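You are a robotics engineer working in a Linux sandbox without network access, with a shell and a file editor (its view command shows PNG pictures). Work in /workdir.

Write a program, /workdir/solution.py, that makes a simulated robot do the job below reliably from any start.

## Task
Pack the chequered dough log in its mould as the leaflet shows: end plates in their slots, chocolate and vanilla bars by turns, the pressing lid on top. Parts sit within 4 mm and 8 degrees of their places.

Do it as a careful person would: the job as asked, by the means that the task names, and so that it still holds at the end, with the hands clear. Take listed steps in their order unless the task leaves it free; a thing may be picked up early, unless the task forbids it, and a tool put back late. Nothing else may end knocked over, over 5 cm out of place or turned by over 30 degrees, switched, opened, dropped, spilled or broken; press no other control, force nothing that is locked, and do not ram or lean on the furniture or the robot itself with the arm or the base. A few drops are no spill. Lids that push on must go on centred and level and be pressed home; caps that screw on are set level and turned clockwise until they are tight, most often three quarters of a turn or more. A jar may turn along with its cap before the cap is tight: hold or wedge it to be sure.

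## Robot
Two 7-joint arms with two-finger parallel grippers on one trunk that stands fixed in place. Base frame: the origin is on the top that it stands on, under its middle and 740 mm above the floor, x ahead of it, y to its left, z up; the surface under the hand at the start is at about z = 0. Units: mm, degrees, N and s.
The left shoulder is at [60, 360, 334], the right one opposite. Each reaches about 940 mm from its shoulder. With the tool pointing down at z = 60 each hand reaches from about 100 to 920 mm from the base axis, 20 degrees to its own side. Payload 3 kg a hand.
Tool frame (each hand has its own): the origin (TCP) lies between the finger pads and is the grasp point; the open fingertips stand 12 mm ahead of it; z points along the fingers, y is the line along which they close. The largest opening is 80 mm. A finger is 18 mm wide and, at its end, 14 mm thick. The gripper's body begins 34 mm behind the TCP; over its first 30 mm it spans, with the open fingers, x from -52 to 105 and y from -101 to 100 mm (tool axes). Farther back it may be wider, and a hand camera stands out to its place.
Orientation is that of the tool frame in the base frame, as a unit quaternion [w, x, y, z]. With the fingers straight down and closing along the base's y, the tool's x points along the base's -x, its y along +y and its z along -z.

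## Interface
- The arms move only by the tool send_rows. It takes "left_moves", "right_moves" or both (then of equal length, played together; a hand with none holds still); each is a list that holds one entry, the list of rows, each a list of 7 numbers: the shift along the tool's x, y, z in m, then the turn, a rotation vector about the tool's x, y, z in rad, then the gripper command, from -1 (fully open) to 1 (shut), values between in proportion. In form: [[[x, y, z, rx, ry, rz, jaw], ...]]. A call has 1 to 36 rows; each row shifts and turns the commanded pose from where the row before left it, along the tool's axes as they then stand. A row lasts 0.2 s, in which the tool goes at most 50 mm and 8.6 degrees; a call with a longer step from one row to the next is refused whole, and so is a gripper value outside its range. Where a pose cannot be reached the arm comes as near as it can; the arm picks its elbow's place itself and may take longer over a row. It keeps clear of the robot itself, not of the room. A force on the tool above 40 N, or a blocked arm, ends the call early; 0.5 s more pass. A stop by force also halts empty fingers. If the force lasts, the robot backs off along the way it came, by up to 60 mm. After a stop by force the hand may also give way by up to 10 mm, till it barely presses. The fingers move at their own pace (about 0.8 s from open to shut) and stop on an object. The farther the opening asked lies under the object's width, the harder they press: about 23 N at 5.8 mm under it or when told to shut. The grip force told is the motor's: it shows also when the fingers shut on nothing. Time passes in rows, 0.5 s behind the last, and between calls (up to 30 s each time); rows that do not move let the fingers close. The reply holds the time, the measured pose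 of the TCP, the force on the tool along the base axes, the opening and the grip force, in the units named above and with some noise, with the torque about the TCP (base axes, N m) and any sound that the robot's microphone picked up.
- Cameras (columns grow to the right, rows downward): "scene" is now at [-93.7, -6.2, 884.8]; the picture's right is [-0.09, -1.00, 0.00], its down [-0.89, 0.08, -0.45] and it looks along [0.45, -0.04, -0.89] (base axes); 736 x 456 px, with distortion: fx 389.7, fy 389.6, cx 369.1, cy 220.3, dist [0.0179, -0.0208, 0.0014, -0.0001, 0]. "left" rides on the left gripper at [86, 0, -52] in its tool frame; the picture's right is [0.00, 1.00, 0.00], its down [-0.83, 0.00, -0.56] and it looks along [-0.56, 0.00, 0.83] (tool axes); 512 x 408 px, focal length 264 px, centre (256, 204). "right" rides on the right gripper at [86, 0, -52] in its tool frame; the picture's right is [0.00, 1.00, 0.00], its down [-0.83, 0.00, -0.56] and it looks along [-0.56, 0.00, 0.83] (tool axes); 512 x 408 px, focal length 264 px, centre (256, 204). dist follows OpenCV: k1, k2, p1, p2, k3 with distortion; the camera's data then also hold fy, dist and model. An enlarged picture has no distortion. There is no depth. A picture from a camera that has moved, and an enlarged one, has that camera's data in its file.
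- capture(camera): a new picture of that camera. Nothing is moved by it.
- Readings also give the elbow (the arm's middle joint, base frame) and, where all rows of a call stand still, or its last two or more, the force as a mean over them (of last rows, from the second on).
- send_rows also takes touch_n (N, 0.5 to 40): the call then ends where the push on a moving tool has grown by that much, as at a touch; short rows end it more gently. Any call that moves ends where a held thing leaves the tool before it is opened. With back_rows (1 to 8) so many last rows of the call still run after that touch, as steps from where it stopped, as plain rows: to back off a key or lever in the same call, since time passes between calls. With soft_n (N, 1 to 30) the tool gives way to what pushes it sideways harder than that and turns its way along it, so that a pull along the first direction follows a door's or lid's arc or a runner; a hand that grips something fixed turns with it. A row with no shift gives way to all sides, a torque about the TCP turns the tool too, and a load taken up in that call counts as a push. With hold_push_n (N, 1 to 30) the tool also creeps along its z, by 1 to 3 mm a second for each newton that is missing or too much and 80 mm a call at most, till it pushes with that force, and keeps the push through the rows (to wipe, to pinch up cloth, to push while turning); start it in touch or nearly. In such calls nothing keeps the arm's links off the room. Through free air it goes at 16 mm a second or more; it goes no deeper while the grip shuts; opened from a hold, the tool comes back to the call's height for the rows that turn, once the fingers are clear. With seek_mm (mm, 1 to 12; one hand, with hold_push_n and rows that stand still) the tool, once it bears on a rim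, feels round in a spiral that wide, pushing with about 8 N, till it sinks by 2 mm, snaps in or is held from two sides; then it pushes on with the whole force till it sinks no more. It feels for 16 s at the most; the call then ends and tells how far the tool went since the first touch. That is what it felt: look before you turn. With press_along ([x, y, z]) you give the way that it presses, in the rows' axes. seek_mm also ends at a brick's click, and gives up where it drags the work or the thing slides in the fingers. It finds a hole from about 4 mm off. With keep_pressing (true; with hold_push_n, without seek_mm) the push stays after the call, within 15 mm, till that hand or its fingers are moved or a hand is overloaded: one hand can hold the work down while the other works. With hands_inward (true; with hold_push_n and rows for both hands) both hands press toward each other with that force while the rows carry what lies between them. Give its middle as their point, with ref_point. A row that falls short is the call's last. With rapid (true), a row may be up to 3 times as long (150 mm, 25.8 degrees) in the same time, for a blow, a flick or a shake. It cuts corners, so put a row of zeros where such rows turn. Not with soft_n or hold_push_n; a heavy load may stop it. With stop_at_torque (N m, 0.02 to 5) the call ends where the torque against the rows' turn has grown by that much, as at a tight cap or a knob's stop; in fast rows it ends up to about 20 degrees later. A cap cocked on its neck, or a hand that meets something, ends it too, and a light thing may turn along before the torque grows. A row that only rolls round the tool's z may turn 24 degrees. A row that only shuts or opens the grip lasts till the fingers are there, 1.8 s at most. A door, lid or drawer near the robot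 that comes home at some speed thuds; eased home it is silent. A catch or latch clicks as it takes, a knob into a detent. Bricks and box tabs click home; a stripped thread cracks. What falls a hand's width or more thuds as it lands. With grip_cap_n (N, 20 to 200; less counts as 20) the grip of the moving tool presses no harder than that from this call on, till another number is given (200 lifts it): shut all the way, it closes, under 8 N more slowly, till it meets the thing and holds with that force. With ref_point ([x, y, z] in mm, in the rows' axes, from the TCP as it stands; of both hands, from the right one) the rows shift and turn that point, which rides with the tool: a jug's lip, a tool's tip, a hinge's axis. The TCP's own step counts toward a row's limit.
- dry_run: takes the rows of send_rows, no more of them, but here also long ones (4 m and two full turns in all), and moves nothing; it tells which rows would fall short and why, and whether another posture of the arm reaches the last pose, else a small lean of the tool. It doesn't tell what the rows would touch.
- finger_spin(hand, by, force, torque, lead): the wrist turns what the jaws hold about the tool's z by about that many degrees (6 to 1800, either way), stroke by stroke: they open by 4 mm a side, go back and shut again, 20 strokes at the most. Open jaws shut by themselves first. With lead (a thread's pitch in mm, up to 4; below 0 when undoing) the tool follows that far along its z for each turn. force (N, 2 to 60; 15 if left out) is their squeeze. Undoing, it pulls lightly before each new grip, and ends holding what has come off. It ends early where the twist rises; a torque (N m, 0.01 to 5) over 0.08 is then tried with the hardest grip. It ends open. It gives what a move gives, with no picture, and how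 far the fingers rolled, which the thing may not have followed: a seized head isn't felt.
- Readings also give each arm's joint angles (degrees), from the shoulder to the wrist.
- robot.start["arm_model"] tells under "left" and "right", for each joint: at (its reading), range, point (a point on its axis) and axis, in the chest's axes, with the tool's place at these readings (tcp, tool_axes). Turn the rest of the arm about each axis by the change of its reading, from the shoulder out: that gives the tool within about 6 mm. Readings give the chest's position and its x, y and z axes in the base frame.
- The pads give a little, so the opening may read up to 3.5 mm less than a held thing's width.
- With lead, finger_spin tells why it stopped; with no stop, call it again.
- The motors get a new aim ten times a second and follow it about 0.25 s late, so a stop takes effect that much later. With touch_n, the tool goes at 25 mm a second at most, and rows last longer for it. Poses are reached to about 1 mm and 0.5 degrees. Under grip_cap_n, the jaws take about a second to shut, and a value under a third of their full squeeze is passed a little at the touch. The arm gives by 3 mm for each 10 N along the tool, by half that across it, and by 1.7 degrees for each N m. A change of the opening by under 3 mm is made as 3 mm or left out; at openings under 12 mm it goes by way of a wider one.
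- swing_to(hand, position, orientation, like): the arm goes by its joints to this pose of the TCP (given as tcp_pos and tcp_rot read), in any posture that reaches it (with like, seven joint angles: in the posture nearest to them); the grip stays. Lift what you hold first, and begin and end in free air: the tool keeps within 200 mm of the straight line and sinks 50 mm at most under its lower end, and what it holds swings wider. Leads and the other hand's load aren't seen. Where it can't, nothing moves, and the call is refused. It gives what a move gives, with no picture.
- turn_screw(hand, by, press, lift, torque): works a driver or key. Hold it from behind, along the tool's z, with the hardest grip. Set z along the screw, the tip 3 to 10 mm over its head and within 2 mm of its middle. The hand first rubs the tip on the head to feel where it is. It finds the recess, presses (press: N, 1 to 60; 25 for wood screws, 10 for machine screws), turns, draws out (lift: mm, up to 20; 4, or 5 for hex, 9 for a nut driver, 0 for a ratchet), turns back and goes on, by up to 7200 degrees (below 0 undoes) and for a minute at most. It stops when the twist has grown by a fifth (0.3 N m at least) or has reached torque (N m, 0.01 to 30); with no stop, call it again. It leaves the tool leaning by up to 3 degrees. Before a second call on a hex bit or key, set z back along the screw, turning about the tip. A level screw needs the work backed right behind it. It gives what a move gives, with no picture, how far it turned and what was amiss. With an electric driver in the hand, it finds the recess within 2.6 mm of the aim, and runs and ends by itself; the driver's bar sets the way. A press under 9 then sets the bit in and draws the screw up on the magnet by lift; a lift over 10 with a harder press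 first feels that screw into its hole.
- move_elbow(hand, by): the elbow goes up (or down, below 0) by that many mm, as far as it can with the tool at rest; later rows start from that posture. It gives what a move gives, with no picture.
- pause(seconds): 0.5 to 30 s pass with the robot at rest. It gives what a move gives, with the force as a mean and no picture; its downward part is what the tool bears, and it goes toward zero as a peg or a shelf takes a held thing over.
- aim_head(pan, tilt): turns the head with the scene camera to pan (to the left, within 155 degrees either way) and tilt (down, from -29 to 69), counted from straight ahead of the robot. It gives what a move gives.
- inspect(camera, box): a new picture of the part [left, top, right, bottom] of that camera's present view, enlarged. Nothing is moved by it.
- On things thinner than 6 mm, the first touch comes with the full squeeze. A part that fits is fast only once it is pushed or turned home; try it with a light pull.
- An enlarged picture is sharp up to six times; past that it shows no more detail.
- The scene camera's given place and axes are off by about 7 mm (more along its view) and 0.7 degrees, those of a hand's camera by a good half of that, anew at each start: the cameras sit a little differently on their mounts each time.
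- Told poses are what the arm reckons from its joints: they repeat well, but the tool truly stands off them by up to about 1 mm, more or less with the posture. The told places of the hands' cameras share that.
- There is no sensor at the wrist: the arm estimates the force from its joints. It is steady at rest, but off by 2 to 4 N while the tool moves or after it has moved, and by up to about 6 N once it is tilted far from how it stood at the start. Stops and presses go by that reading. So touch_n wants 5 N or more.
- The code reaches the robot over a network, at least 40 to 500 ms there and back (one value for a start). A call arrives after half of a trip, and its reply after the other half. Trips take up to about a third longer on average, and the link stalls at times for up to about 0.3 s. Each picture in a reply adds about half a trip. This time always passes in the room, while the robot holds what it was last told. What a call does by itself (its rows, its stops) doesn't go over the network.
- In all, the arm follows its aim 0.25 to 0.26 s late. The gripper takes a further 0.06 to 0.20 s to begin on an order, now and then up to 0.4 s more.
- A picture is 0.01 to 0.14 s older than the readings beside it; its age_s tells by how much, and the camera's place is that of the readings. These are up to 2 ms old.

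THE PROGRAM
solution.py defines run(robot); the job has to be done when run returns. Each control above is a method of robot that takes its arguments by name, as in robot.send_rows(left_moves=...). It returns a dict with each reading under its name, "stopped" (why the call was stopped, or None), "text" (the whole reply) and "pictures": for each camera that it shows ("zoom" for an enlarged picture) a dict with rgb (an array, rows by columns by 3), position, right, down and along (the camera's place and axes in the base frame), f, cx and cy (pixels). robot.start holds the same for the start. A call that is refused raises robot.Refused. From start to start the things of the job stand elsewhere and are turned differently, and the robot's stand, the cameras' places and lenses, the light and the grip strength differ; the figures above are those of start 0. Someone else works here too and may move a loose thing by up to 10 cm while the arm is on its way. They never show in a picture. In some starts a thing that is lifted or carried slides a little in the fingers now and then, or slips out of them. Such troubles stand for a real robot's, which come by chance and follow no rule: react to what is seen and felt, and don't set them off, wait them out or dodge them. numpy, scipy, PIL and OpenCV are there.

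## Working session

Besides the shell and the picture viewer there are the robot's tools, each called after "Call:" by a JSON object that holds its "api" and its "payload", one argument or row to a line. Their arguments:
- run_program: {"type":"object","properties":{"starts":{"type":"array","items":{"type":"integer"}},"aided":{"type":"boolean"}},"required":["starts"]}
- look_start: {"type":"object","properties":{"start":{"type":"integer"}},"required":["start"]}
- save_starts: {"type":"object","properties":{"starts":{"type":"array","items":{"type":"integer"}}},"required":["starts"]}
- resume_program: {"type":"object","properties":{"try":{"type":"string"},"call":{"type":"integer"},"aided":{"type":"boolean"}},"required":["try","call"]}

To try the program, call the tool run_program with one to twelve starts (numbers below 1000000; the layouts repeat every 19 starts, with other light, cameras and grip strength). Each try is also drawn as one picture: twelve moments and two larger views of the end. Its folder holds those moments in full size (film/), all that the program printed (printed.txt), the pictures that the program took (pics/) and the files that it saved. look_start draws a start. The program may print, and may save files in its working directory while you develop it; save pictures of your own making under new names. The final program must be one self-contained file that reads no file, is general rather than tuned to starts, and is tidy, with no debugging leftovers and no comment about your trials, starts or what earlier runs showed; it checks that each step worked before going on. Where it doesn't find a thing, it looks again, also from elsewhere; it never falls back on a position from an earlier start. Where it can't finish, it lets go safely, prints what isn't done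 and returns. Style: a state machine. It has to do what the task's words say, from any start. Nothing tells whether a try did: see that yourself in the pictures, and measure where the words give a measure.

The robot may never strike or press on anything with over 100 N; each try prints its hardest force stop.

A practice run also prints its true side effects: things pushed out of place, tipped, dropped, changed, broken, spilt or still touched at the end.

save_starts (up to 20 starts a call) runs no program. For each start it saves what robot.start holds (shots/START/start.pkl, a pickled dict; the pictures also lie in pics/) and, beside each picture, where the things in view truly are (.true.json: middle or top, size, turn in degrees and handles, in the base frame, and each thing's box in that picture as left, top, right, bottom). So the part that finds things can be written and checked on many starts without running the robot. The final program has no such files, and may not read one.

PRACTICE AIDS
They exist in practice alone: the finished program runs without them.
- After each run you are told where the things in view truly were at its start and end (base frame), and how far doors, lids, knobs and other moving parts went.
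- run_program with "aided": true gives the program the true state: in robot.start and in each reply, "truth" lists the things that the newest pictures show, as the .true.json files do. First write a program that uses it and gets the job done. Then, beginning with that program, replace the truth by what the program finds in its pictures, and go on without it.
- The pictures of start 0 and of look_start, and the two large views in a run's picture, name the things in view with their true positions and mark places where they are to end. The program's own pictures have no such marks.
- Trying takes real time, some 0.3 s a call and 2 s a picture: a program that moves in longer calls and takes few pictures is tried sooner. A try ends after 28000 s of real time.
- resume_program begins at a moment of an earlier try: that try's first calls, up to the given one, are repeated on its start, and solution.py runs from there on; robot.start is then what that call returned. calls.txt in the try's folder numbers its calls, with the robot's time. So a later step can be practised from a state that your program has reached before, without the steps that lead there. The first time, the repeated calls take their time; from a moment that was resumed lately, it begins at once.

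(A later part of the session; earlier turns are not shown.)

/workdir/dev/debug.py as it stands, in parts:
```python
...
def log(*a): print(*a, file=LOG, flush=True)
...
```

Call:
{"api": "run_program", "payload": {
  "starts": [4,5,17],
  "aided": true
}}

```text
start 4: the program ran to its end; ended at 728 s after 327 calls; force stops 0; side effects: none; picture: runs/025_start4/film.png
truly, at the start (base frame, mm): chocolate dough bar middle [223.0, 182.0, 18.0], turned 91.0 degrees; vanilla dough bar middle [253.0, -107.0, 19.0], turned 172.0 degrees; chocolate dough bar middle [285.0, 294.0, 19.0], turned -121.0 degrees; vanilla dough bar middle [281.0, -175.0, 19.0], turned 6.0 degrees; chocolate dough bar middle [350.0, 306.0, 19.0], turned -89.0 degrees; vanilla dough bar middle [286.0, -229.0, 19.0], turned 6.0 degrees; chocolate dough bar middle [392.0, 227.0, 19.0], turned 94.0 degrees; vanilla dough bar middle [228.0, -329.0, 17.0], turned -138.0 degrees; chocolate dough bar middle [485.0, 327.0, 18.0], turned -131.0 degrees; end plate middle [398.0, -246.0, 51.0], turned -84.0 degrees; end plate middle [458.0, -240.0, 51.0], turned -84.0 degrees; pressing lid middle [416.0, -134.0, 28.0], turned 6.0 degrees; leaflet middle [646.0, 25.0, 133.0], turned -92.0 degrees; mould parts board middle [353.0, -195.0, 12.0], turned -84.0 degrees; log mould middle [370.0, 50.0, 43.0], turned -90.0 degrees; dough bar board middle [350.0, 306.0, 5.0], turned -89.0 degrees
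truly, at the end (base frame, mm): chocolate dough bar middle [223.0, 182.0, 18.0], turned 91.0 degrees; vanilla dough bar middle [253.0, -107.0, 19.0], turned 172.0 degrees; chocolate dough bar middle [285.0, 294.0, 19.0], turned -121.0 degrees; vanilla dough bar middle [281.0, -175.0, 19.0], turned 6.0 degrees; chocolate dough bar middle [350.0, 306.0, 19.0], turned -89.0 degrees; vanilla dough bar middle [286.0, -229.0, 19.0], turned 6.0 degrees; chocolate dough bar middle [392.0, 227.0, 19.0], turned 94.0 degrees; vanilla dough bar middle [228.0, -329.0, 17.0], turned -138.0 degrees; chocolate dough bar middle [485.0, 327.0, 18.0], turned -131.0 degrees; end plate middle [355.0, -88.0, 19.0], turned -26.0 degrees; end plate middle [461.0, -76.0, 14.0], turned 9.0 degrees; pressing lid middle [416.0, -135.0, 28.0], turned 6.0 degrees
setback in bring: let go on purpose
setback in bring: let go on purpose
setback in close_in: the right hand has no room at the end plate
setback in close_in: the end plate is no longer where it was
setback in close_in: the end plate is no longer where it was
setback in close_in: the end plate is no longer where it was
setback in close_in: the left hand has no room at the end plate
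not done: end plate 1, end plate 2, bar 1 of layer 1, bar 2 of layer 1, bar 3 of layer 1, bar 1 of layer 2, bar 2 of layer 2, bar 3 of layer 2, bar 1 of layer 3, bar 2 of layer 3, bar 3 of layer 3, pressing lid

start 5: the program ran to its end; ended at 743 s after 422 calls; force stops 0; side effects: none; picture: runs/025_start5/film.png
truly, at the start (base frame, mm): chocolate dough bar middle [265.0, 209.0, 19.0], turned 3.0 degrees; vanilla dough bar middle [221.0, -124.0, 19.0], turned -30.0 degrees; chocolate dough bar middle [308.0, 305.0, 19.0], turned -84.0 degrees; vanilla dough bar middle [293.0, -186.0, 19.0], turned 9.0 degrees; chocolate dough bar middle [358.0, 310.0, 19.0], turned -84.0 degrees; vanilla dough bar middle [301.0, -239.0, 19.0], turned 9.0 degrees; chocolate dough bar middle [408.0, 315.0, 19.0], turned -84.0 degrees; vanilla dough bar middle [309.0, -291.0, 19.0], turned 9.0 degrees; chocolate dough bar middle [488.0, 270.0, 19.0], turned -90.0 degrees; end plate middle [414.0, -250.0, 51.0], turned -81.0 degrees; end plate middle [474.0, -241.0, 51.0], turned -81.0 degrees; pressing lid middle [425.0, -137.0, 28.0], turned 9.0 degrees; leaflet middle [652.0, 97.0, 133.0], turned -92.0 degrees; mould parts board middle [366.0, -202.0, 12.0], turned -81.0 degrees; dough bar board middle [358.0, 310.0, 5.0], turned -84.0 degrees; log mould middle [370.0, 50.0, 43.0], turned -90.0 degrees
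truly, at the end (base frame, mm): chocolate dough bar middle [265.0, 209.0, 19.0], turned 3.0 degrees; vanilla dough bar middle [221.0, -124.0, 19.0], turned -30.0 degrees; chocolate dough bar middle [308.0, 305.0, 19.0], turned -84.0 degrees; vanilla dough bar middle [293.0, -186.0, 19.0], turned 9.0 degrees; chocolate dough bar middle [358.0, 310.0, 19.0], turned -84.0 degrees; vanilla dough bar middle [301.0, -239.0, 19.0], turned 9.0 degrees; chocolate dough bar middle [408.0, 315.0, 19.0], turned -84.0 degrees; vanilla dough bar middle [309.0, -291.0, 19.0], turned 9.0 degrees; chocolate dough bar middle [488.0, 270.0, 19.0], turned -90.0 degrees; end plate middle [290.0, -41.0, 14.0], turned 11.0 degrees; end plate middle [377.0, -73.0, 10.0], turned -91.0 degrees; pressing lid middle [425.0, -138.0, 28.0], turned 10.0 degrees
setback in bring: let go on purpose
setback in bring: let go on purpose
not done: end plate 1, end plate 2, bar 1 of layer 1, bar 2 of layer 1, bar 3 of layer 1, bar 1 of layer 2, bar 2 of layer 2, bar 3 of layer 2, bar 1 of layer 3, bar 2 of layer 3, bar 3 of layer 3, pressing lid

start 17: the program ran to its end; ended at 1019 s after 513 calls; force stops 0; side effects: none; picture: runs/025_start17/film.png
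truly, at the start (base frame, mm): chocolate dough bar middle [243.0, 230.0, 19.0], turned -109.0 degrees; vanilla dough bar middle [290.0, -130.0, 19.0], turned 0.0 degrees; chocolate dough bar middle [287.0, 370.0, 19.0], turned -110.0 degrees; vanilla dough bar middle [249.0, -172.0, 19.0], turned -8.0 degrees; chocolate dough bar middle [368.0, 327.0, 19.0], turned -93.0 degrees; vanilla dough bar middle [232.0, -246.0, 19.0], turned 165.0 degrees; chocolate dough bar middle [430.0, 265.0, 19.0], turned 61.0 degrees; vanilla dough bar middle [315.0, -315.0, 19.0], turned 18.0 degrees; chocolate dough bar middle [499.0, 400.0, 19.0], turned 38.0 degrees; end plate middle [400.0, -265.0, 51.0], turned -90.0 degrees; end plate middle [460.0, -265.0, 51.0], turned -90.0 degrees; pressing lid middle [398.0, -116.0, 28.0], turned -85.0 degrees; leaflet middle [632.0, 17.0, 133.0], turned -87.0 degrees; mould parts board middle [360.0, -210.0, 12.0], turned -90.0 degrees; dough bar board middle [368.0, 327.0, 5.0], turned -93.0 degrees; log mould middle [370.0, 50.0, 43.0], turned -90.0 degrees
truly, at the end (base frame, mm): chocolate dough bar middle [243.0, 230.0, 19.0], turned -109.0 degrees; vanilla dough bar middle [290.0, -130.0, 19.0], turned 0.0 degrees; chocolate dough bar middle [287.0, 370.0, 19.0], turned -110.0 degrees; vanilla dough bar middle [249.0, -172.0, 19.0], turned -8.0 degrees; chocolate dough bar middle [368.0, 327.0, 19.0], turned -93.0 degrees; vanilla dough bar middle [232.0, -246.0, 19.0], turned 165.0 degrees; chocolate dough bar middle [430.0, 265.0, 19.0], turned 61.0 degrees; vanilla dough bar middle [315.0, -315.0, 19.0], turned 18.0 degrees; chocolate dough bar middle [499.0, 400.0, 19.0], turned 38.0 degrees; end plate middle [371.0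, -15.0, 61.0], turned 0.0 degrees; end plate middle [261.0, 25.0, 3.0], turned -104.0 degrees; pressing lid middle [398.0, -117.0, 28.0], turned -85.0 degrees
setback in bring: let go on purpose
setback in bring: let go on purpose
setback in grasp: the end plate has slipped
setback in lower: stopped in row 1 (left hand): the force on the tool changed by as much as was asked; the commanded pose now lies on the row's line, as far along as the tool got
setback in lower: stopped in row 3 (left hand): the force on the tool changed by as much as was asked; the commanded pose now lies on the row's line, as far along as the tool got
setback in recover: stopped in row 24 (left hand): the held thing left the tool; the commanded pose is now the measured one
not done: end plate 2, bar 1 of layer 1, bar 2 of layer 1, bar 3 of layer 1, bar 1 of layer 2, bar 2 of layer 2, bar 3 of layer 2, bar 1 of layer 3, bar 2 of layer 3, bar 3 of layer 3, pressing lid
```

```bash
cd /workdir; grep -v "fit board\|off \[" runs/025_start17/log.txt | sed -e 's/  */ /g' -e 's/\[ /[/g' -e 's/chocolate/choc/;s/vanilla/van/' | grep -v "choc\|van bar\|lid" | cut -c1-170 | sed -n 14,130p
```

```text
choose #29 t=54 cpu=45 None
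 plan right [460.8 -264.6 50.9] cost 3 [0. 0. 33. 0. 0. 0.] 15 0
approach #29 t=54 cpu=46 end plate 1
 #34 swing right [15. -27. -0. 155. -0. 52. -75.] off 0.5
 v37 settle end plate 0.98 at [460.3 -263.9 50.9] moved [0.6 0.5 -0. 0.1 -0. 0.2] err [0.3 1.1 -0.1] 0.4 tilt 0.1/0 
 v37 settle end plate 0.97 at [399.8 -264.4 50.9] moved [1.1 1.3 -0. -0.1 -0. -0.6] err [-0.2 0.6 -0.1] 0.1 tilt 0.1/0 
 dry every row is in reach
close_in #38 t=97 cpu=59 end plate 1
 v40 settle end plate 0.97 at [460.8 -262.1 50.9] moved [1.9 -0.5 -0. -0.3 -0. -0.4] err [0.8 2.9 -0.1] 0.1 tilt 0.4/0 
 dry every row is in reach
grasp #41 t=113 cpu=59 end plate 1
 v47 settle_held end plate 0.91 at [461. -261.8 164.1] moved [-0.3 -0.1 -0. 0.3 0. 0.5] err [-0. 3.2 0.1] 0.6 tilt 0.1/0 
 HARNESS let go at [376.4 -33.6 195.3] u=0.95
recover #50 t=131 cpu=60 end plate 1
put_back #51 t=133 cpu=60 end plate 1
choose #56 t=146 cpu=60 end plate 1
revisit #56 t=146 cpu=60 end plate 1
 #61 swing right [-35. 40. 88. 134. -51. 57. -184.] off 0.4
check #61 t=156 cpu=60 end plate 1
 v63 fit mould 0.96 at [370.3 49.8 0.1] moved [-1.2 -2. 0.1 0. 0. -0.2] err [0.3 -0.2 0.1] 0.1 tilt 0.0/0 
 v63 best_fit end plate 0.31 at [374.3 -16.8 61.1] moved [-3.9 2.1 -0. -0. -0. 0.1] err [62.3 54.2 28.1] -13.8 tilt 0.0/90 
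 v63 settle end plate 0.48 at [353.5 -2.4 69.2] moved [-3.8 1. 2.3 0.3 7.7 -7. ] err [41.5 68.6 36.2] 76.2 tilt 18.5/90 TUMBLED 
 v63 settle end plate 0.32 at [361.2 54.1 114.4] moved [40.5 -16. 17.5 -2.3 -2.9 -10.7] err [49.2 125.1 81.4] -71.0 tilt 50.7/90 TUMBLED 
 v63 settle end plate 0.43 at [373.7 2.4 84. ] moved [1.9 -9.7 17. 5.6 -7.4 -4.1] err [61.7 73.4 51. ] -61.5 tilt 20.7/90 TUMBLED 
 v63 settle end plate 0.30 at [362.3 70.6 67.1] moved [-0.6 -2. 2.4 -3.4 -3.9 -0.8] err [50.3 141.6 34.1] 30.9 tilt 22.9/90 TUMBLED 
 v63 settle end plate 0.48 at [353.5 -2. 69.2] moved [-1.5 0.2 -15.6 0.2 7.5 -7. ] err [41.5 69. 36.2] 76.2 tilt 18.3/90 TUMBLED 
 v63 settle end plate 0.45 at [358.4 43.6 115.3] moved [-4.5 6.2 33. 30.2 15.8 -3.6] err [46.4 114.6 82.3] -63.1 tilt 37.7/90 TUMBLED 
 v63 settle end plate 0.16 at [366.6 76.6 123.2] moved [6.5 -5.9 41. 6.6 -6.7 3.7] err [54.6 147.6 90.2] -11.1 tilt 12.4/90 TUMBLED 
 v63 settle end plate 0.46 at [374.4 1.6 89.5] moved [-4.6 -2.4 2.9 2. 0.5 5.4] err [62.4 72.6 56.5] -61.5 tilt 26.3/90 TUMBLED 
 v63 settle end plate 0.38 at [366.8 52.7 92.5] moved [-5.6 -1.7 -5.6 -6. 0.5 3.3] err [54.8 123.7 59.5] -62.4 tilt 6.3/90 TUMBLED 
 v63 settle end plate 0.23 at [351.7 83.9 74.2] moved [7.1 -1.1 -31.8 -3.3 -6.3 18.3] err [39.7 154.9 41.2] 77.4 tilt 15.7/90 TUMBLED 
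 v63 settle end plate 0.21 at [360.1 23. 93.3] moved [-5.2 -1.6 -6.7 -13.4 9.1 -1. ] err [48.1 94. 60.3] 54.9 tilt 4.3/90 TUMBLED 
 v63 settle end plate 0.18 at [368.5 76.5 122. ] moved [3.1 -4.8 22.1 6.8 -8.8 2.9] err [56.5 147.5 89. ] -11.9 tilt 14.4/90 TUMBLED 
 v63 settle end plate 0.38 at [352.8 61.7 81.8] moved [-40.9 -3.8 -20.2 -0.7 -3.5 10.5] err [40.8 132.7 48.8] 66.8 tilt 51.1/90 TUMBLED 
 v63 settle end plate 0.44 at [377.4 63.1 121.3] moved [4. -0.6 1.8 -1.4 12.6 -2.4] err [65.4 134.1 88.3] 63.0 tilt 38.0/90 TUMBLED 
 v63 settle end plate 0.52 at [346.8 14.2 118.2] moved [1.9 -3. 3.2 -9.4 -2.7 7.9] err [34.8 85.2 85.2] 38.5 tilt 77.8/90 TUMBLED 
 v63 settle end plate 0.51 at [373.9 1.2 92. ] moved [9.6 -20.7 -13.3 -56.2 -77.5 28.4] err [61.9 72.2 59. ] -62.1 tilt 14.8/90 TUMBLED 
 v63 settle end plate 0.40 at [351.8 59.8 74.1] moved [-48.8 -6.8 -53. -5.3 59.1 9.1] err [39.8 130.8 41.1] 81.4 tilt 35.5/90 TUMBLED 
 v63 settle end plate 0.31 at [354. 29.2 79.5] moved [45.1 27. -20.1 10.6 73.9 25.6] err [42. 100.2 46.5] 70.0 tilt 24.0/90 TUMBLED 
 v63 settle end plate 0.16 at [382. 40.4 73.8] moved [2.3 17.2 -71.5 -0.4 -2.4 -2. ] err [70. 111.4 40.8] 74.2 tilt 27.9/90 TUMBLED 
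 v63 settle end plate 0.23 at [352.2 22.2 122.2] moved [-10.2 -7.4 -18.7 -18.7 1.3 -21.8] err [40.2 93.2 89.2] 8.6 tilt 27.9/90 TUMBLED 
 v65 settle end plate 0.39 at [349.2 86.6 134.6] moved [0.2 10. 68.7 -6. -4.4 6. ] err [37.2 157.6 101.6] -60.9 tilt 15.2/90 TUMBLED 
 v65 settle end plate 0.25 at [334.8 60.6 136.5] moved [60.9 -20.1 26.3 0.4 -2.3 -11.1] err [22.8 131.6 103.5] -62.4 tilt 51.7/90 TUMBLED 
 v65 settle end plate 0.13 at [340.5 75. 127.8] moved [13.3 53.7 42.9 -2.2 0.9 6.9] err [28.5 146. 94.8] 39.8 tilt 26.4/90 TUMBLED 
 v65 settle end plate 0.52 at [365.7 5.3 73.9] moved [10.6 -6.1 10.1 -0.5 -11.4 -3. ] err [53.7 76.3 40.9] -60.4 tilt 2.6/90 TUMBLED 
 v65 settle end plate 0.40 at [349.4 89.4 133.4] moved [-2.3 5.5 47.7 -5.1 -6.4 1.8] err [37.4 160.4 100.4] -65.4 tilt 13.3/90 TUMBLED 
 v65 settle end plate 0.39 at [335.6 53.1 107.6] moved [14.8 4.8 10.4 -1.3 -22.8 2. ] err [23.6 124.1 74.6] 78.3 tilt 68.4/90 TUMBLED 
 v65 settle end plate 0.30 at [338.4 79.8 127.8] moved [-6. 15.6 46.4 -9.1 -1.3 -2.9] err [26.4 150.8 94.8] -10.1 tilt 3.2/90 TUMBLED 
 v65 settle end plate 0.40 at [299.8 11.1 123.8] moved [16.4 4.6 62.9 0.4 1.4 -8.6] err [-12.2 82.1 90.8] -2.3 tilt 35.5/90 TUMBLED 
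 v65 settle end plate 0.39 at [336.2 51.8 104.9] moved [13. 2.6 1.1 -4.3 15.4 -19.5] err [24.2 122.8 71.9] 78.3 tilt 69.2/90 TUMBLED 
 v65 settle end plate 0.21 at [343. 69.1 127. ] moved [9.4 3.2 19.6 1.9 4.9 4.7] err [31. 140.1 94. ] 66.7 tilt 14.4/90 TUMBLED 
 v65 settle end plate 0.34 at [359.1 54.1 89.2] moved [-5. 1.1 -10.9 5.9 6. 11.1] err [47.1 125.1 56.2] 46.2 tilt 2.1/90 TUMBLED 
 v65 settle end plate 0.45 at [335. 78.1 136.7] moved [0.1 6.1 25.6 18.9 -4.2 5. ] err [23. 149.1 103.7] 71.2 tilt 27.2/90 TUMBLED 
 v65 settle end plate 0.46 at [335.4 59.8 126.3] moved [7.6 -0.7 8. -9.4 -9.2 14.4] err [23.4 130.8 93.3] -66.2 tilt 0.5/90 TUMBLED 
 v65 settle end plate 0.20 at [353.8 67.1 96.3] moved [-3.7 4.1 8.3 4.3 9.2 -16.9] err [41.8 138.1 63.3] 20.9 tilt 87.0/90 TUMBLED 
 v65 settle end plate 0.28 at [336.5 86.9 129. ] moved [7.3 3.3 8.1 -5.7 1.2 3.5] err [24.5 157.9 96. ] 71.0 tilt 9.0/90 TUMBLED 
 v65 settle end plate 0.45 at [343.8 79. 123.7] moved [-13. 6.6 -6.2 0.3 -25.9 -28.6] err [31.8 150. 90.7] 61.0 tilt 81.3/90 TUMBLED 
 v65 settle end plate 0.39 at [339.7 54.9 120.3] moved [-8. 0.6 0.4 -1.4 -1.7 -6.8] err [27.7 125.9 87.3] -65.4 tilt 86.5/90 TUMBLED 
 v65 settle end plate 0.19 at [331.6 22.8 124.9] moved [-1.2 0. -7.3 0.3 -0.4 -1.1] err [19.6 93.8 91.9] 19.8 tilt 27.5/90 TUMBLED 
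 v65 settle end plate 0.32 at [335.7 77.8 113.7] moved [-2.9 1.4 5.8 -56.2 -14.3 -73.2] err [23.7 148.8 80.7] 76.6 tilt 41.6/90 TUMBLED 
choose #65 t=159 cpu=109 end plate 1
search #65 t=159 cpu=109 end plate 1
 v77 settle end plate 0.65 at [302.7 -68.6 41. ] moved [-6.1 4.2 -0. -0.1 0. -4. ] err [-9.3 2.4 8. ] 6.0 tilt 0.1/90 
 v77 settle end plate 0.16 at [256.3 -92.8 41. ] moved [-4.7 -0.1 -0. -0. 0. 0. ] err [-55.7 -21.8 8. ] 22.0 tilt 0.0/90 
 v77 settle end plate 0.19 at [254. -143.5 50.9] moved [-6.6 -2.1 -0. -0. -0. -4.5] err [-58. -72.5 17.9] -6.5 tilt 0.0/90 
 v77 settle end plate 0.32 at [255.7 -282.1 50.9] moved [4.4 -4.3 0. 0. -0. -6. ] err [-144.3 -17.1 -0.1] -72.0 tilt 0.0/0 
 v77 settle end plate 0.15 at [248.1 -202.1 50.9] moved [-2.8 -0.6 -0. -0. 0. 2.9] err [-63.9 -131.1 17.9] 24.9 tilt 0.0/90 
 v77 settle end plate 0.20 at [287.5 -146.7 50.9] moved [-1.8 3.7 0. -0. 0. 1.8] err [-24.5 -75.7 17.9] -0.2 tilt 0.0/90 
 v77 settle end plate 0.46 at [382.4 -258.7 50.9] moved [2.7 -0.3 -0. -0. 0. 7.9] err [-17.6 6.3 -0.1] -46.1 tilt 0.0/0 
choose #77 t=206 cpu=128 end plate 1
 plan right [302.7 -68.6 41. ] cost 5 [0. 0. 33. 0. 0. 0.] 15 0
approach #77 t=206 cpu=128 end plate 1
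 #79 swing right [-6. -39. 60. 148. 39. 60. 5.] off 1.8
 v82 settle end plate 0.77 at [303.3 -70.8 41. ] moved [-0.1 -2.2 -0. -0.4 -0. -4.7] err [-8.7 0.2 8. ] 1.3 tilt 0.5/90 
 dry every row is in reach
close_in #83 t=234 cpu=131 end plate 1
 v85 settle end plate 0.82 at [299.1 -73.2 41. ] moved [-4.7 -1.2 -0. 0.1 -0. -0.4] err [-12.9 -2.2 8. ] 0.8 tilt 0.3/90 
 dry every row is in reach
 v88 settle end plate 0.81 at [303.5 -72.2 41. ] moved [4.5 -0.2 -0. 0. -0. 0.4] err [-8.5 -1.2 8. ] 1.2 tilt 0.3/90 
 dry every row is in reach
 v91 settle end plate 0.79 at [303.7 -72.6 41. ] moved [0.1 -0.5 -0. -0.3 -0. -0.9] err [-8.3 -1.6 8. ] 0.4 tilt 0.6/90 
 dry every row is in reach
grasp #92 t=244 cpu=132 end plate 1
 v98 settle_held end plate 0.91 at [306.3 -71.9 154.4] moved [2.9 0.1 -8.4 -0.7 -10.2 0.7] err [-5.7 -0.9 0.4] -45.7 tilt 10.4/89 
 HARNESS let go at [304.5 -72.5 184. ] u=0.38
recover #101 t=259 cpu=134 end plate 1
put_back #102 t=261 cpu=134 end plate 1
choose #107 t=272 cpu=134 end plate 1
search #107 t=272 cpu=134 end plate 1
 v115 settle end plate 0.55 at [245.2 -86.6 41. ] moved [-3. 5. -0. -0.1 -0. -7. ] err [-10.8 0.4 8. ] -2.0 tilt 0.1/90 
 v115 settle end plate 0.24 at [230.9 -121.5 41. ] moved [-1.6 -0.7 -0. -0. -0. 5.3] err [-25.1 -34.5 8. ] 82.3 tilt 0.0/90 
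 v115 settle end plate 0.21 at [256.8 -143.7 50.9] moved [-3.9 -2.9 0. 0. -0. -4.3] err [0.8 -56.7 17.9] -11.3 tilt 0.0/90 
 v115 settle end plate 0.34 at [255.7 -282.1 50.9] moved [4.4 -4.3 0. 0. -0. -6. ] err [-144.3 -17.1 -0.1] -72.0 tilt 0.0/0 
 v115 settle end plate 0.16 at [248. -202. 50.9] moved [-2.8 -0.5 -0. -0. 0. 2.1] err [-8. -115. 17.9] 19.1 tilt 0.0/90 
 v115 settle end plate 0.41 at [382.7 -259.2 50.9] moved [2.7 -0.9 -0. -0. 0. 5.8] err [-17.3 5.8 -0.1] -48.2 tilt 0.0/0 
 v115 settle end plate 0.14 at [289.3 -145. 50.9] moved [0.3 5.1 0. -0. 0. 4.7] err [33.3 -58. 17.9] -2.3 tilt 0.0/90 
 v115 settle end plate 0.21 at [264.7 -488.3 41. ] moved [-6.3 7.1 0. -0. -0. 9.6] err [-135.3 -223.3 -10. ] 87.6 tilt 0.0/0 
 v115 settle end plate 0.34 at [251.8 -94.7 41. ] moved [-1.5 9.6 0. -0. 0. -4.3] err [-4.2 -7.7 8. ] 24.7 tilt 0.0/90 
 v115 settle end plate 0.81 at [241.4 -91.6 57.3] moved [0.9 -1.2 8.1 1.6 0.8 5.3] err [-14.6 -4.6 24.3] 0.4 tilt 22.6/90 TUMBLED 
 v115 settle end plate 0.43 at [248.5 -554.6 51.2] moved [0.7 4. 1.5 0.2 4.8 -0.6] err [-151.5 -289.6 0.2] 50.2 tilt 26.5/0 TUMBLED 
 v115 settle end plate 0.44 at [259.6 -476. 47.6] moved [-3.3 -9.7 1.8 -24. -4.7 28.2] err [-140.4 -211. -3.4] -82.0 tilt 20.2/0 TUMBLED 
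 v115 settle end plate 0.66 at [499.9 -577.9 50.8] moved [-3.2 -2.1 -2.5 -0.8 -1.8 1.8] err [99.9 -312.9 -0.2] 82.0 tilt 53.4/0 TUMBLED 
 #117 swing right [-12. -78. 74. 161. 71. 83. -84.] off 5.1
 v118 settle end plate 0.80 at [254.4 -95.9 54.7] moved [9.5 -6.8 -7.6 17.8 13.5 -5.8] err [-1.6 -8.9 21.7] -6.4 tilt 8.3/90 TUMBLED 
choose #118 t=295 cpu=145 end plate 1
 plan left [254.4 -95.9 54.7] cost 4 [0. 0. 33. 0. 0. 0.] 15 0
approach #118 t=295 cpu=145 end plate 1
 #122 swing left [35. -7. 35. 132. -3. 59. 85.] off 1.0
 v125 settle end plate 0.98 at [253.4 -85.7 53.5] moved [1. 9.9 -2.4 -6.7 -10.2 3.5] err [-2.6 1.3 20.5] -3.2 tilt 15.9/90 TUMBLED 
 dry every row is in reach
close_in #126 t=308 cpu=147 end plate 1
 v128 settle end plate 0.69 at [245.4 -87.9 49.3] moved [-9. 0.1 -1.7 0.9 1.8 -0.4] err [-10.6 -0.9 16.3] -3.6 tilt 14.1/90 TUMBLED 
 dry every row is in reach
 v131 settle end plate 0.74 at [241.8 -89.7 50.2] moved [-3.6 -0.8 1.8 0.5 4.4 -1.1] err [-14.2 -2.7 17.2] -4.7 tilt 9.6/90 TUMBLED 
 dry every row is in reach
 v134 settle end plate 0.84 at [237.8 -90.6 51.5] moved [-3.8 0.2 2. -0.2 5.3 0.5] err [-18.2 -3.6 18.5] -4.2 tilt 4.3/90 TUMBLED 
 dry every row is in reach
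```

View /workdir/runs/025_start17/film.png

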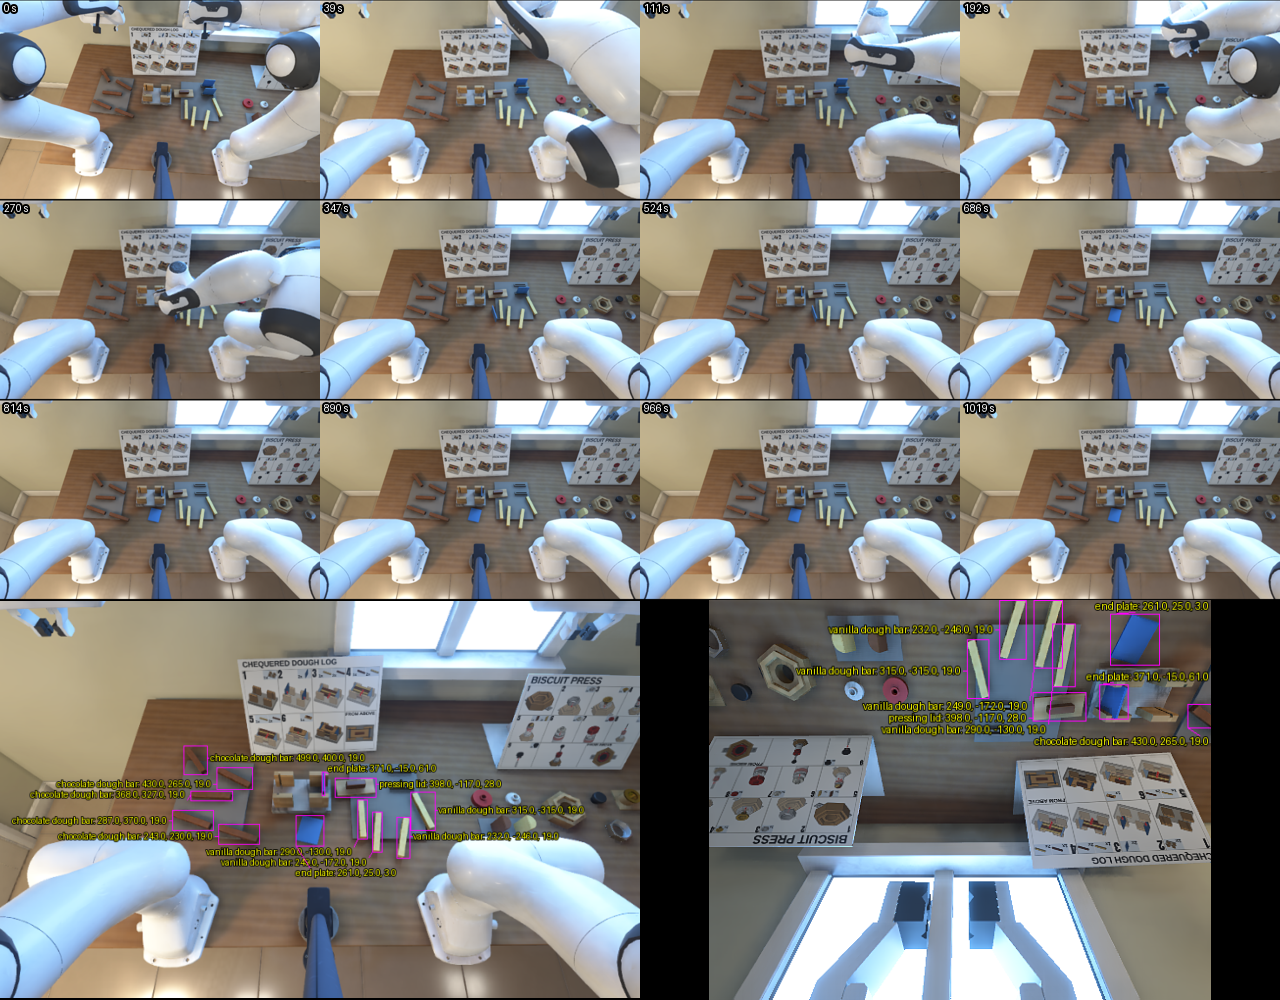

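```bash
cd /workdir; cat > dev/lp.sh <<'E'
# usage: lp.sh run from to : plate-related lines, weak fits left out
grep -v "fit board\|choc\|vanilla\| lid\|dry every\|settle end plate \(0.[0-5]\|-1\)\|fit mould" /workdir/runs/$1*/log.txt | sed -e 's/  */ /g' -e 's/\[ /[/g' -e 's/ moved \[[^]]*\]//' -e 's/end plate/pl/g' | grep -v "${4:-off \[}" | sed -n "${2:-1},${3:-9999}p" | cut -c1-150
E
sh dev/lp.sh 025_start17 62 150; echo; sh dev/lp.sh 025_start5 14 75
```

```text
 v131 settle pl 0.74 at [241.8 -89.7 50.2] err [-14.2 -2.7 17.2] -4.7 tilt 9.6/90 TUMBLED 
 v134 settle pl 0.84 at [237.8 -90.6 51.5] err [-18.2 -3.6 18.5] -4.2 tilt 4.3/90 TUMBLED 
grasp #135 t=318 cpu=149 pl 1
 v141 settle_held pl 0.35 at [226.1 -93.2 142.9] err [-29.9 -6.2 109.9] -3.7 tilt 34.7/90 TUMBLED 
 !! Setback('the pl has slipped')
recover #141 t=328 cpu=150 pl 1
put_back #142 t=331 cpu=150 pl 1
choose #147 t=341 cpu=151 pl 1
search #147 t=341 cpu=151 pl 1
 v155 settle pl 0.62 at [245.2 -86.7 41. ] err [-10.8 0.3 8. ] -2.1 tilt 0.1/90 
choose #155 t=346 cpu=155 pl 1
 plan left [245.2 -86.7 41. ] cost 4 [0. 0. 33. 0. 0. 180.] 15 0
approach #155 t=346 cpu=155 pl 1
 #157 swing left [66. 0. 2. 129. -0. 51. -95.] off 6.7
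 v160 settle pl 0.98 at [253.7 -87.7 41. ] err [-2.3 -0.7 8. ] -3.9 tilt 0.1/90 
close_in #161 t=361 cpu=156 pl 1
 v163 settle pl 0.86 at [262.7 -83.7 41. ] err [6.7 3.3 8. ] -3.7 tilt 0.0/90 
 v166 settle pl 0.88 at [262.9 -83.3 41. ] err [6.9 3.7 8. ] -3.9 tilt 0.1/90 
grasp #167 t=368 cpu=157 pl 1
 v173 settle_held pl 0.74 at [262.9 -83.2 162.9] err [6.9 3.8 7.9] -89.3 tilt 0.3/90 
bring #173 t=377 cpu=158 pl 1
 v176 settle_held pl 0.71 at [371. -15.2 133.2] err [7. 1.8 8.2] -14.2 tilt 0.5/90 
 v178 settle_held pl 0.72 at [368.6 -13.7 132.8] err [7.6 2.3 8.8] -66.9 tilt 0.6/90 
lower #178 t=385 cpu=160 pl 1
 STOPPED send_rows stopped in row 1 (left hand): the force on the tool changed by as much as was asked; the commanded pose now lies on the row's line,
 !! Setback("stopped in row 1 (left hand): the force on the tool changed by as much as was asked; the commanded pose now lies on the row's line, as fa
recover #180 t=390 cpu=160 pl 1
put_back #181 t=391 cpu=160 pl 1
choose #187 t=405 cpu=160 pl 1
revisit #187 t=405 cpu=160 pl 1
 #189 swing left [20. -4. 28. 144. 3. 39. -44.] off 2.7
check #189 t=409 cpu=160 pl 1
 v191 best_fit pl 0.35 at [372.3 -15.3 61.3] err [116.3 70.7 28.3] 75.1 tilt 0.1/90 
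choose #193 t=412 cpu=198 pl 1
search #193 t=412 cpu=198 pl 1
 v201 settle pl 0.63 at [245. -85.7 41. ] err [-11. 0.3 8. ] -89.1 tilt 0.1/90 
choose #201 t=448 cpu=202 pl 1
 plan right [399.8 -264.4 50.9] cost 13 [0. 0. 33. 0. 0. 0.] 15 0
approach #201 t=448 cpu=202 pl 1
 #204 swing right [-37. -62. 53. 160. 47. 75. -111.] off 1.5
 v207 settle pl 0.98 at [400.3 -263.6 50.9] err [0.3 1.4 -0.1] 0.3 tilt 0.1/0 
close_in #208 t=463 cpu=219 pl 1
 v210 settle pl 0.75 at [401. -261.8 50.9] err [1. 3.2 -0.1] -0.3 tilt 0.5/0 
grasp #211 t=482 cpu=219 pl 1
 v217 settle_held pl 0.87 at [400.1 -262. 162.3] err [0.1 3. -0.7] 0.1 tilt 0.6/1 
bring #217 t=492 cpu=220 pl 1
 v220 settle_held pl 0.90 at [371.5 -13.4 132.7] err [-0.5 -0.4 -1.3] 0.5 tilt 1.0/1 
lower #220 t=499 cpu=221 pl 1
check #227 t=511 cpu=221 pl 1
 v229 best_fit pl 0.96 at [370.6 -14.8 61.1] err [-0.4 0.2 0.1] -0.5 tilt 0.3/0 
choose #231 t=515 cpu=221 pl 1
search #231 t=515 cpu=221 pl 1
 v240 settle pl 0.63 at [244.5 -85.6 41. ] err [-11.5 0.4 8. ] -89.5 tilt 0.0/90 
 #243 swing right [-2. -42. 27. 154. 20. 67. 101.] off 0.2
choose #247 t=548 cpu=243 pl 1
choose #247 t=548 cpu=243 pl 1
 plan left [244.5 -85.6 41. ] cost 13 [0. 0. 33.5 0. -10. 0. ] 15 0
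approach #247 t=548 cpu=243 pl 2
 #253 swing left [94. -14. -20. 144. -19. 51. 104.] off 3.4
 v256 settle pl 0.91 at [245.9 -84.4 41. ] err [-10.1 1.6 8. ] -88.8 tilt 0.0/90 
close_in #257 t=570 cpu=245 pl 2
 v259 settle pl 0.93 at [245.8 -87.2 41. ] err [-10.2 -1.2 8. ] 89.5 tilt 0.1/90 
grasp #260 t=576 cpu=246 pl 2
 v266 settle_held pl 0.75 at [263.2 -83. 148.8] err [7.2 4. -6.2] 59.7 tilt 48.0/90 
bring #266 t=585 cpu=247 pl 2
 v269 settle_held pl 0.75 at [372.4 114.6 116.1] err [-1.6 1.6 -26.9] 0.3 tilt 15.1/42 
 v271 settle_held pl 0.79 at [369.9 114.6 132.6] err [5.9 0.6 -26.4] 0.4 tilt 0.5/27 
lower #271 t=597 cpu=249 pl 2
 STOPPED send_rows stopped in row 3 (left hand): the force on the tool changed by as much as was asked; the commanded pose now lies on the row's line,
 !! Setback("stopped in row 3 (left hand): the force on the tool changed by as much as was asked; the commanded pose now lies on the row's line, as fa
recover #273 t=603 cpu=249 pl 2
put_back #274 t=605 cpu=249 pl 2
 STOPPED send_rows stopped in row 24 (left hand): the held thing left the tool; the commanded pose is now the measured one
 !! Setback('stopped in row 24 (left hand): the held thing left the tool; the commanded pose is now the measured one')
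 !! Setback('stopped in row 24 (left hand): the held thing left the tool; the commanded pose is now the measured one')
recover #275 t=611 cpu=249 pl 2
put_back #276 t=613 cpu=249 pl 2
choose #281 t=626 cpu=249 pl 2
revisit #281 t=626 cpu=249 pl 2
 #284 swing left [21. -3. 27. 144. 2. 39. -44.] off 6.8
check #284 t=633 cpu=249 pl 2
 v286 best_fit pl 0.31 at [364.5 115.7 61.1] err [-6.5 130.7 0.1] 0.3 tilt 0.2/0 
 v286 settle pl 0.98 at [260.8 28. 11.4] err [-0.2 3. 8.4] -1.0 tilt 88.0/90 TUMBLED 
 v286 best_fit pl 0.95 at [259.3 26.3 5.4] err [-1.7 1.3 2.4] -0.1 tilt 89.2/90 TUMBLED 
choose #288 t=636 cpu=253 pl 2
 #292 swing left [103. -20. -47. 156. -23. 40. -194.] off 1.7
search #293 t=649 cpu=254 pl 2
 v303 settle pl 1.00 at [258.8 25.5 3.7] err [-2.2 0.5 0.7] 0.3 tilt 88.4/90 TUMBLED 
choose #303 t=660 cpu=257 pl 2

choose #29 t=55 cpu=41 None
 plan right [477.7 -239.2 50.9] cost 2 [0. 0. 33. 0. 0. 0.] 15 0
approach #29 t=55 cpu=41 pl 1
 #34 swing right [16. -22. 1. 151. 1. 51. -83.] off 1.3
 v37 settle pl 1.00 at [475.3 -240. 50.9] err [1.3 1. -0.1] -0.2 tilt 0.0/0 
 v37 settle pl 0.97 at [415.8 -249.4 50.9] err [1.8 0.6 -0.1] -0.4 tilt 0.1/0 
close_in #38 t=99 cpu=42 pl 1
 v40 settle pl 0.80 at [474.2 -240.6 50.9] err [0.2 0.4 -0.1] -0.3 tilt 0.0/0 
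grasp #41 t=103 cpu=42 pl 1
 v47 settle_held pl 0.89 at [474.4 -241. 163.3] err [0.4 -0. 0.3] -0.4 tilt 0.9/0 
 HARNESS let go at [415.2 -107.9 196. ] u=0.68
recover #50 t=120 cpu=44 pl 1
put_back #51 t=121 cpu=44 pl 1
choose #56 t=133 cpu=44 pl 1
search #56 t=133 cpu=44 pl 1
 v64 settle pl 0.97 at [419.8 -249.4 50.9] err [5.8 0.6 -0.1] -0.5 tilt 0.1/0 
 v64 settle pl 0.66 at [377.9 -69.8 41. ] err [1.9 3.2 31. ] 6.5 tilt 0.0/92 
 v64 settle pl 0.98 at [370.1 -70.5 27.7] err [-5.9 2.5 17.7] 1.3 tilt 86.9/92 TUMBLED 
 #66 swing right [32. -9. 11. 150. 3. 38. -49.] off 2.6
 v67 settle pl 1.00 at [377.7 -73.1 10.3] err [1.7 -0.1 0.3] -0.2 tilt 87.6/92 TUMBLED 
choose #67 t=154 cpu=53 pl 1
 plan right [415.8 -249.4 50.9] cost 7 [0. 0. 33. 0. 0. 0.] 15 0
approach #67 t=154 cpu=53 pl 1
 #69 swing right [-39. -58. 55. 157. 47. 73. -118.] off 3.8
 v72 settle pl 0.96 at [416.4 -249. 50.9] err [2.4 1. -0.1] -0.1 tilt 0.2/0 
close_in #73 t=163 cpu=56 pl 1
 v75 settle pl 0.90 at [415.6 -250.6 50.9] err [1.6 -0.6 -0.1] -0.4 tilt 0.5/0 
grasp #76 t=169 cpu=56 pl 1
 v82 settle_held pl 0.79 at [414.5 -250. 164.3] err [0.5 -0. 0.3] -0.4 tilt 1.1/0 
 HARNESS let go at [386.3 -92.8 196. ] u=0.74
recover #85 t=185 cpu=57 pl 1
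put_back #86 t=186 cpu=57 pl 1
choose #91 t=198 cpu=57 pl 1
search #91 t=198 cpu=57 pl 1
 v100 settle pl 0.99 at [370.6 -70.4 28.4] err [-6.4 2.6 18.4] 1.5 tilt 85.8/92 TUMBLED 
 v100 settle pl 0.92 at [284.2 -39.9 29.8] err [-5.8 1.1 15.8] 3.1 tilt 71.4/90 TUMBLED 
 #102 swing right [32. -9. 11. 150. 3. 38. -49.] off 2.9
 v103 settle pl 1.00 at [378. -73.1 10.2] err [1. -0.1 0.2] 0.0 tilt 88.0/92 TUMBLED 
 #104 swing right [42. -14. 14. 156. 5. 38. -39.] off 0.6
 #108 swing right [-2. -42. 27. 154. 20. 67. 101.] off 0.3
 v112 settle pl 0.75 at [322.9 -284. 63.5] err [-54.1 -211. 53.5] 26.5 tilt 83.8/92 TUMBLED 
 v112 settle pl 0.90 at [478. -232.2 56.6] err [101. -159.2 46.6] 1.6 tilt 37.2/92 TUMBLED 
 v112 settle pl 0.73 at [371.6 -247. 121.9] err [-5.4 -174. 111.9] -38.5 tilt 66.6/92 TUMBLED 
 #145 swing right [-44. -87. 71. 169. 71. 91. -34.] off 5.4
 v146 settle pl 0.61 at [285. -308.5 50.9] err [-92. -235.5 40.9] -80.2 tilt 0.3/92 
 #151 swing left [-2. -42. 27. 154. 20. 67. 101.] off 0.3
 v155 settle pl 0.69 at [296.7 184.2 59.7] err [6.7 225.2 45.7] -1.0 tilt 26.5/90 TUMBLED 
 v155 settle pl 0.60 at [369.2 278.3 75.9] err [79.2 319.3 61.9] 76.9 tilt 62.6/90 TUMBLED 
 #160 swing right [-5. -38. 1. 154. 1. 63. -94.] off 0.1
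 v164 settle pl 0.96 at [379.8 -78.2 14.2] err [2.8 -5.2 4.2] -0.0 tilt 87.4/92 TUMBLED 
 v164 settle pl 0.74 at [294.9 -49.8 41. ] err [4.9 -8.8 27. ] -24.0 tilt 0.0/90 
 v164 settle pl 1.00 at [380. -122.5 56.1] err [3. -49.5 46.1] -88.1 tilt 69.4/92 TUMBLED 
 #165 swing right [28. -11. 11. 153. 3. 38. -54.] off 0.7
 #170 swing left [-5. -38. 1. 154. 1. 63. -94.] off 0.4
 #178 swing right [-10. -66. 73. 159. 66. 73. -79.] off 4.6
 #182 swing right [30. -24. 8. 143. 4. 60. 36.] off 0.4
 v186 settle pl 0.66 at [409.6 -92.7 50.9] err [32.6 -19.7 40.9] -70.3 tilt 0.1/92 
 v186 settle pl 0.76 at [373.9 -72.6 29.2] err [-3.1 0.4 19.2] 6.0 tilt 77.3/92 TUMBLED 
 v186 settle pl 0.69 at [297.1 -41.6 43.5] err [7.1 -0.6 29.5] 4.1 tilt 87.3/90 TUMBLED 
 #189 swing left [30. -24. 8. 143. 4. 60. 36.] off 0.4
 v193 settle pl 0.70 at [290.7 -33.4 39.2] err [0.7 7.6 25.2] -88.1 tilt 47.4/90 TUMBLED 
 #196 swing right [41. -13. 14. 155. 5. 38. -39.] off 1.6
```

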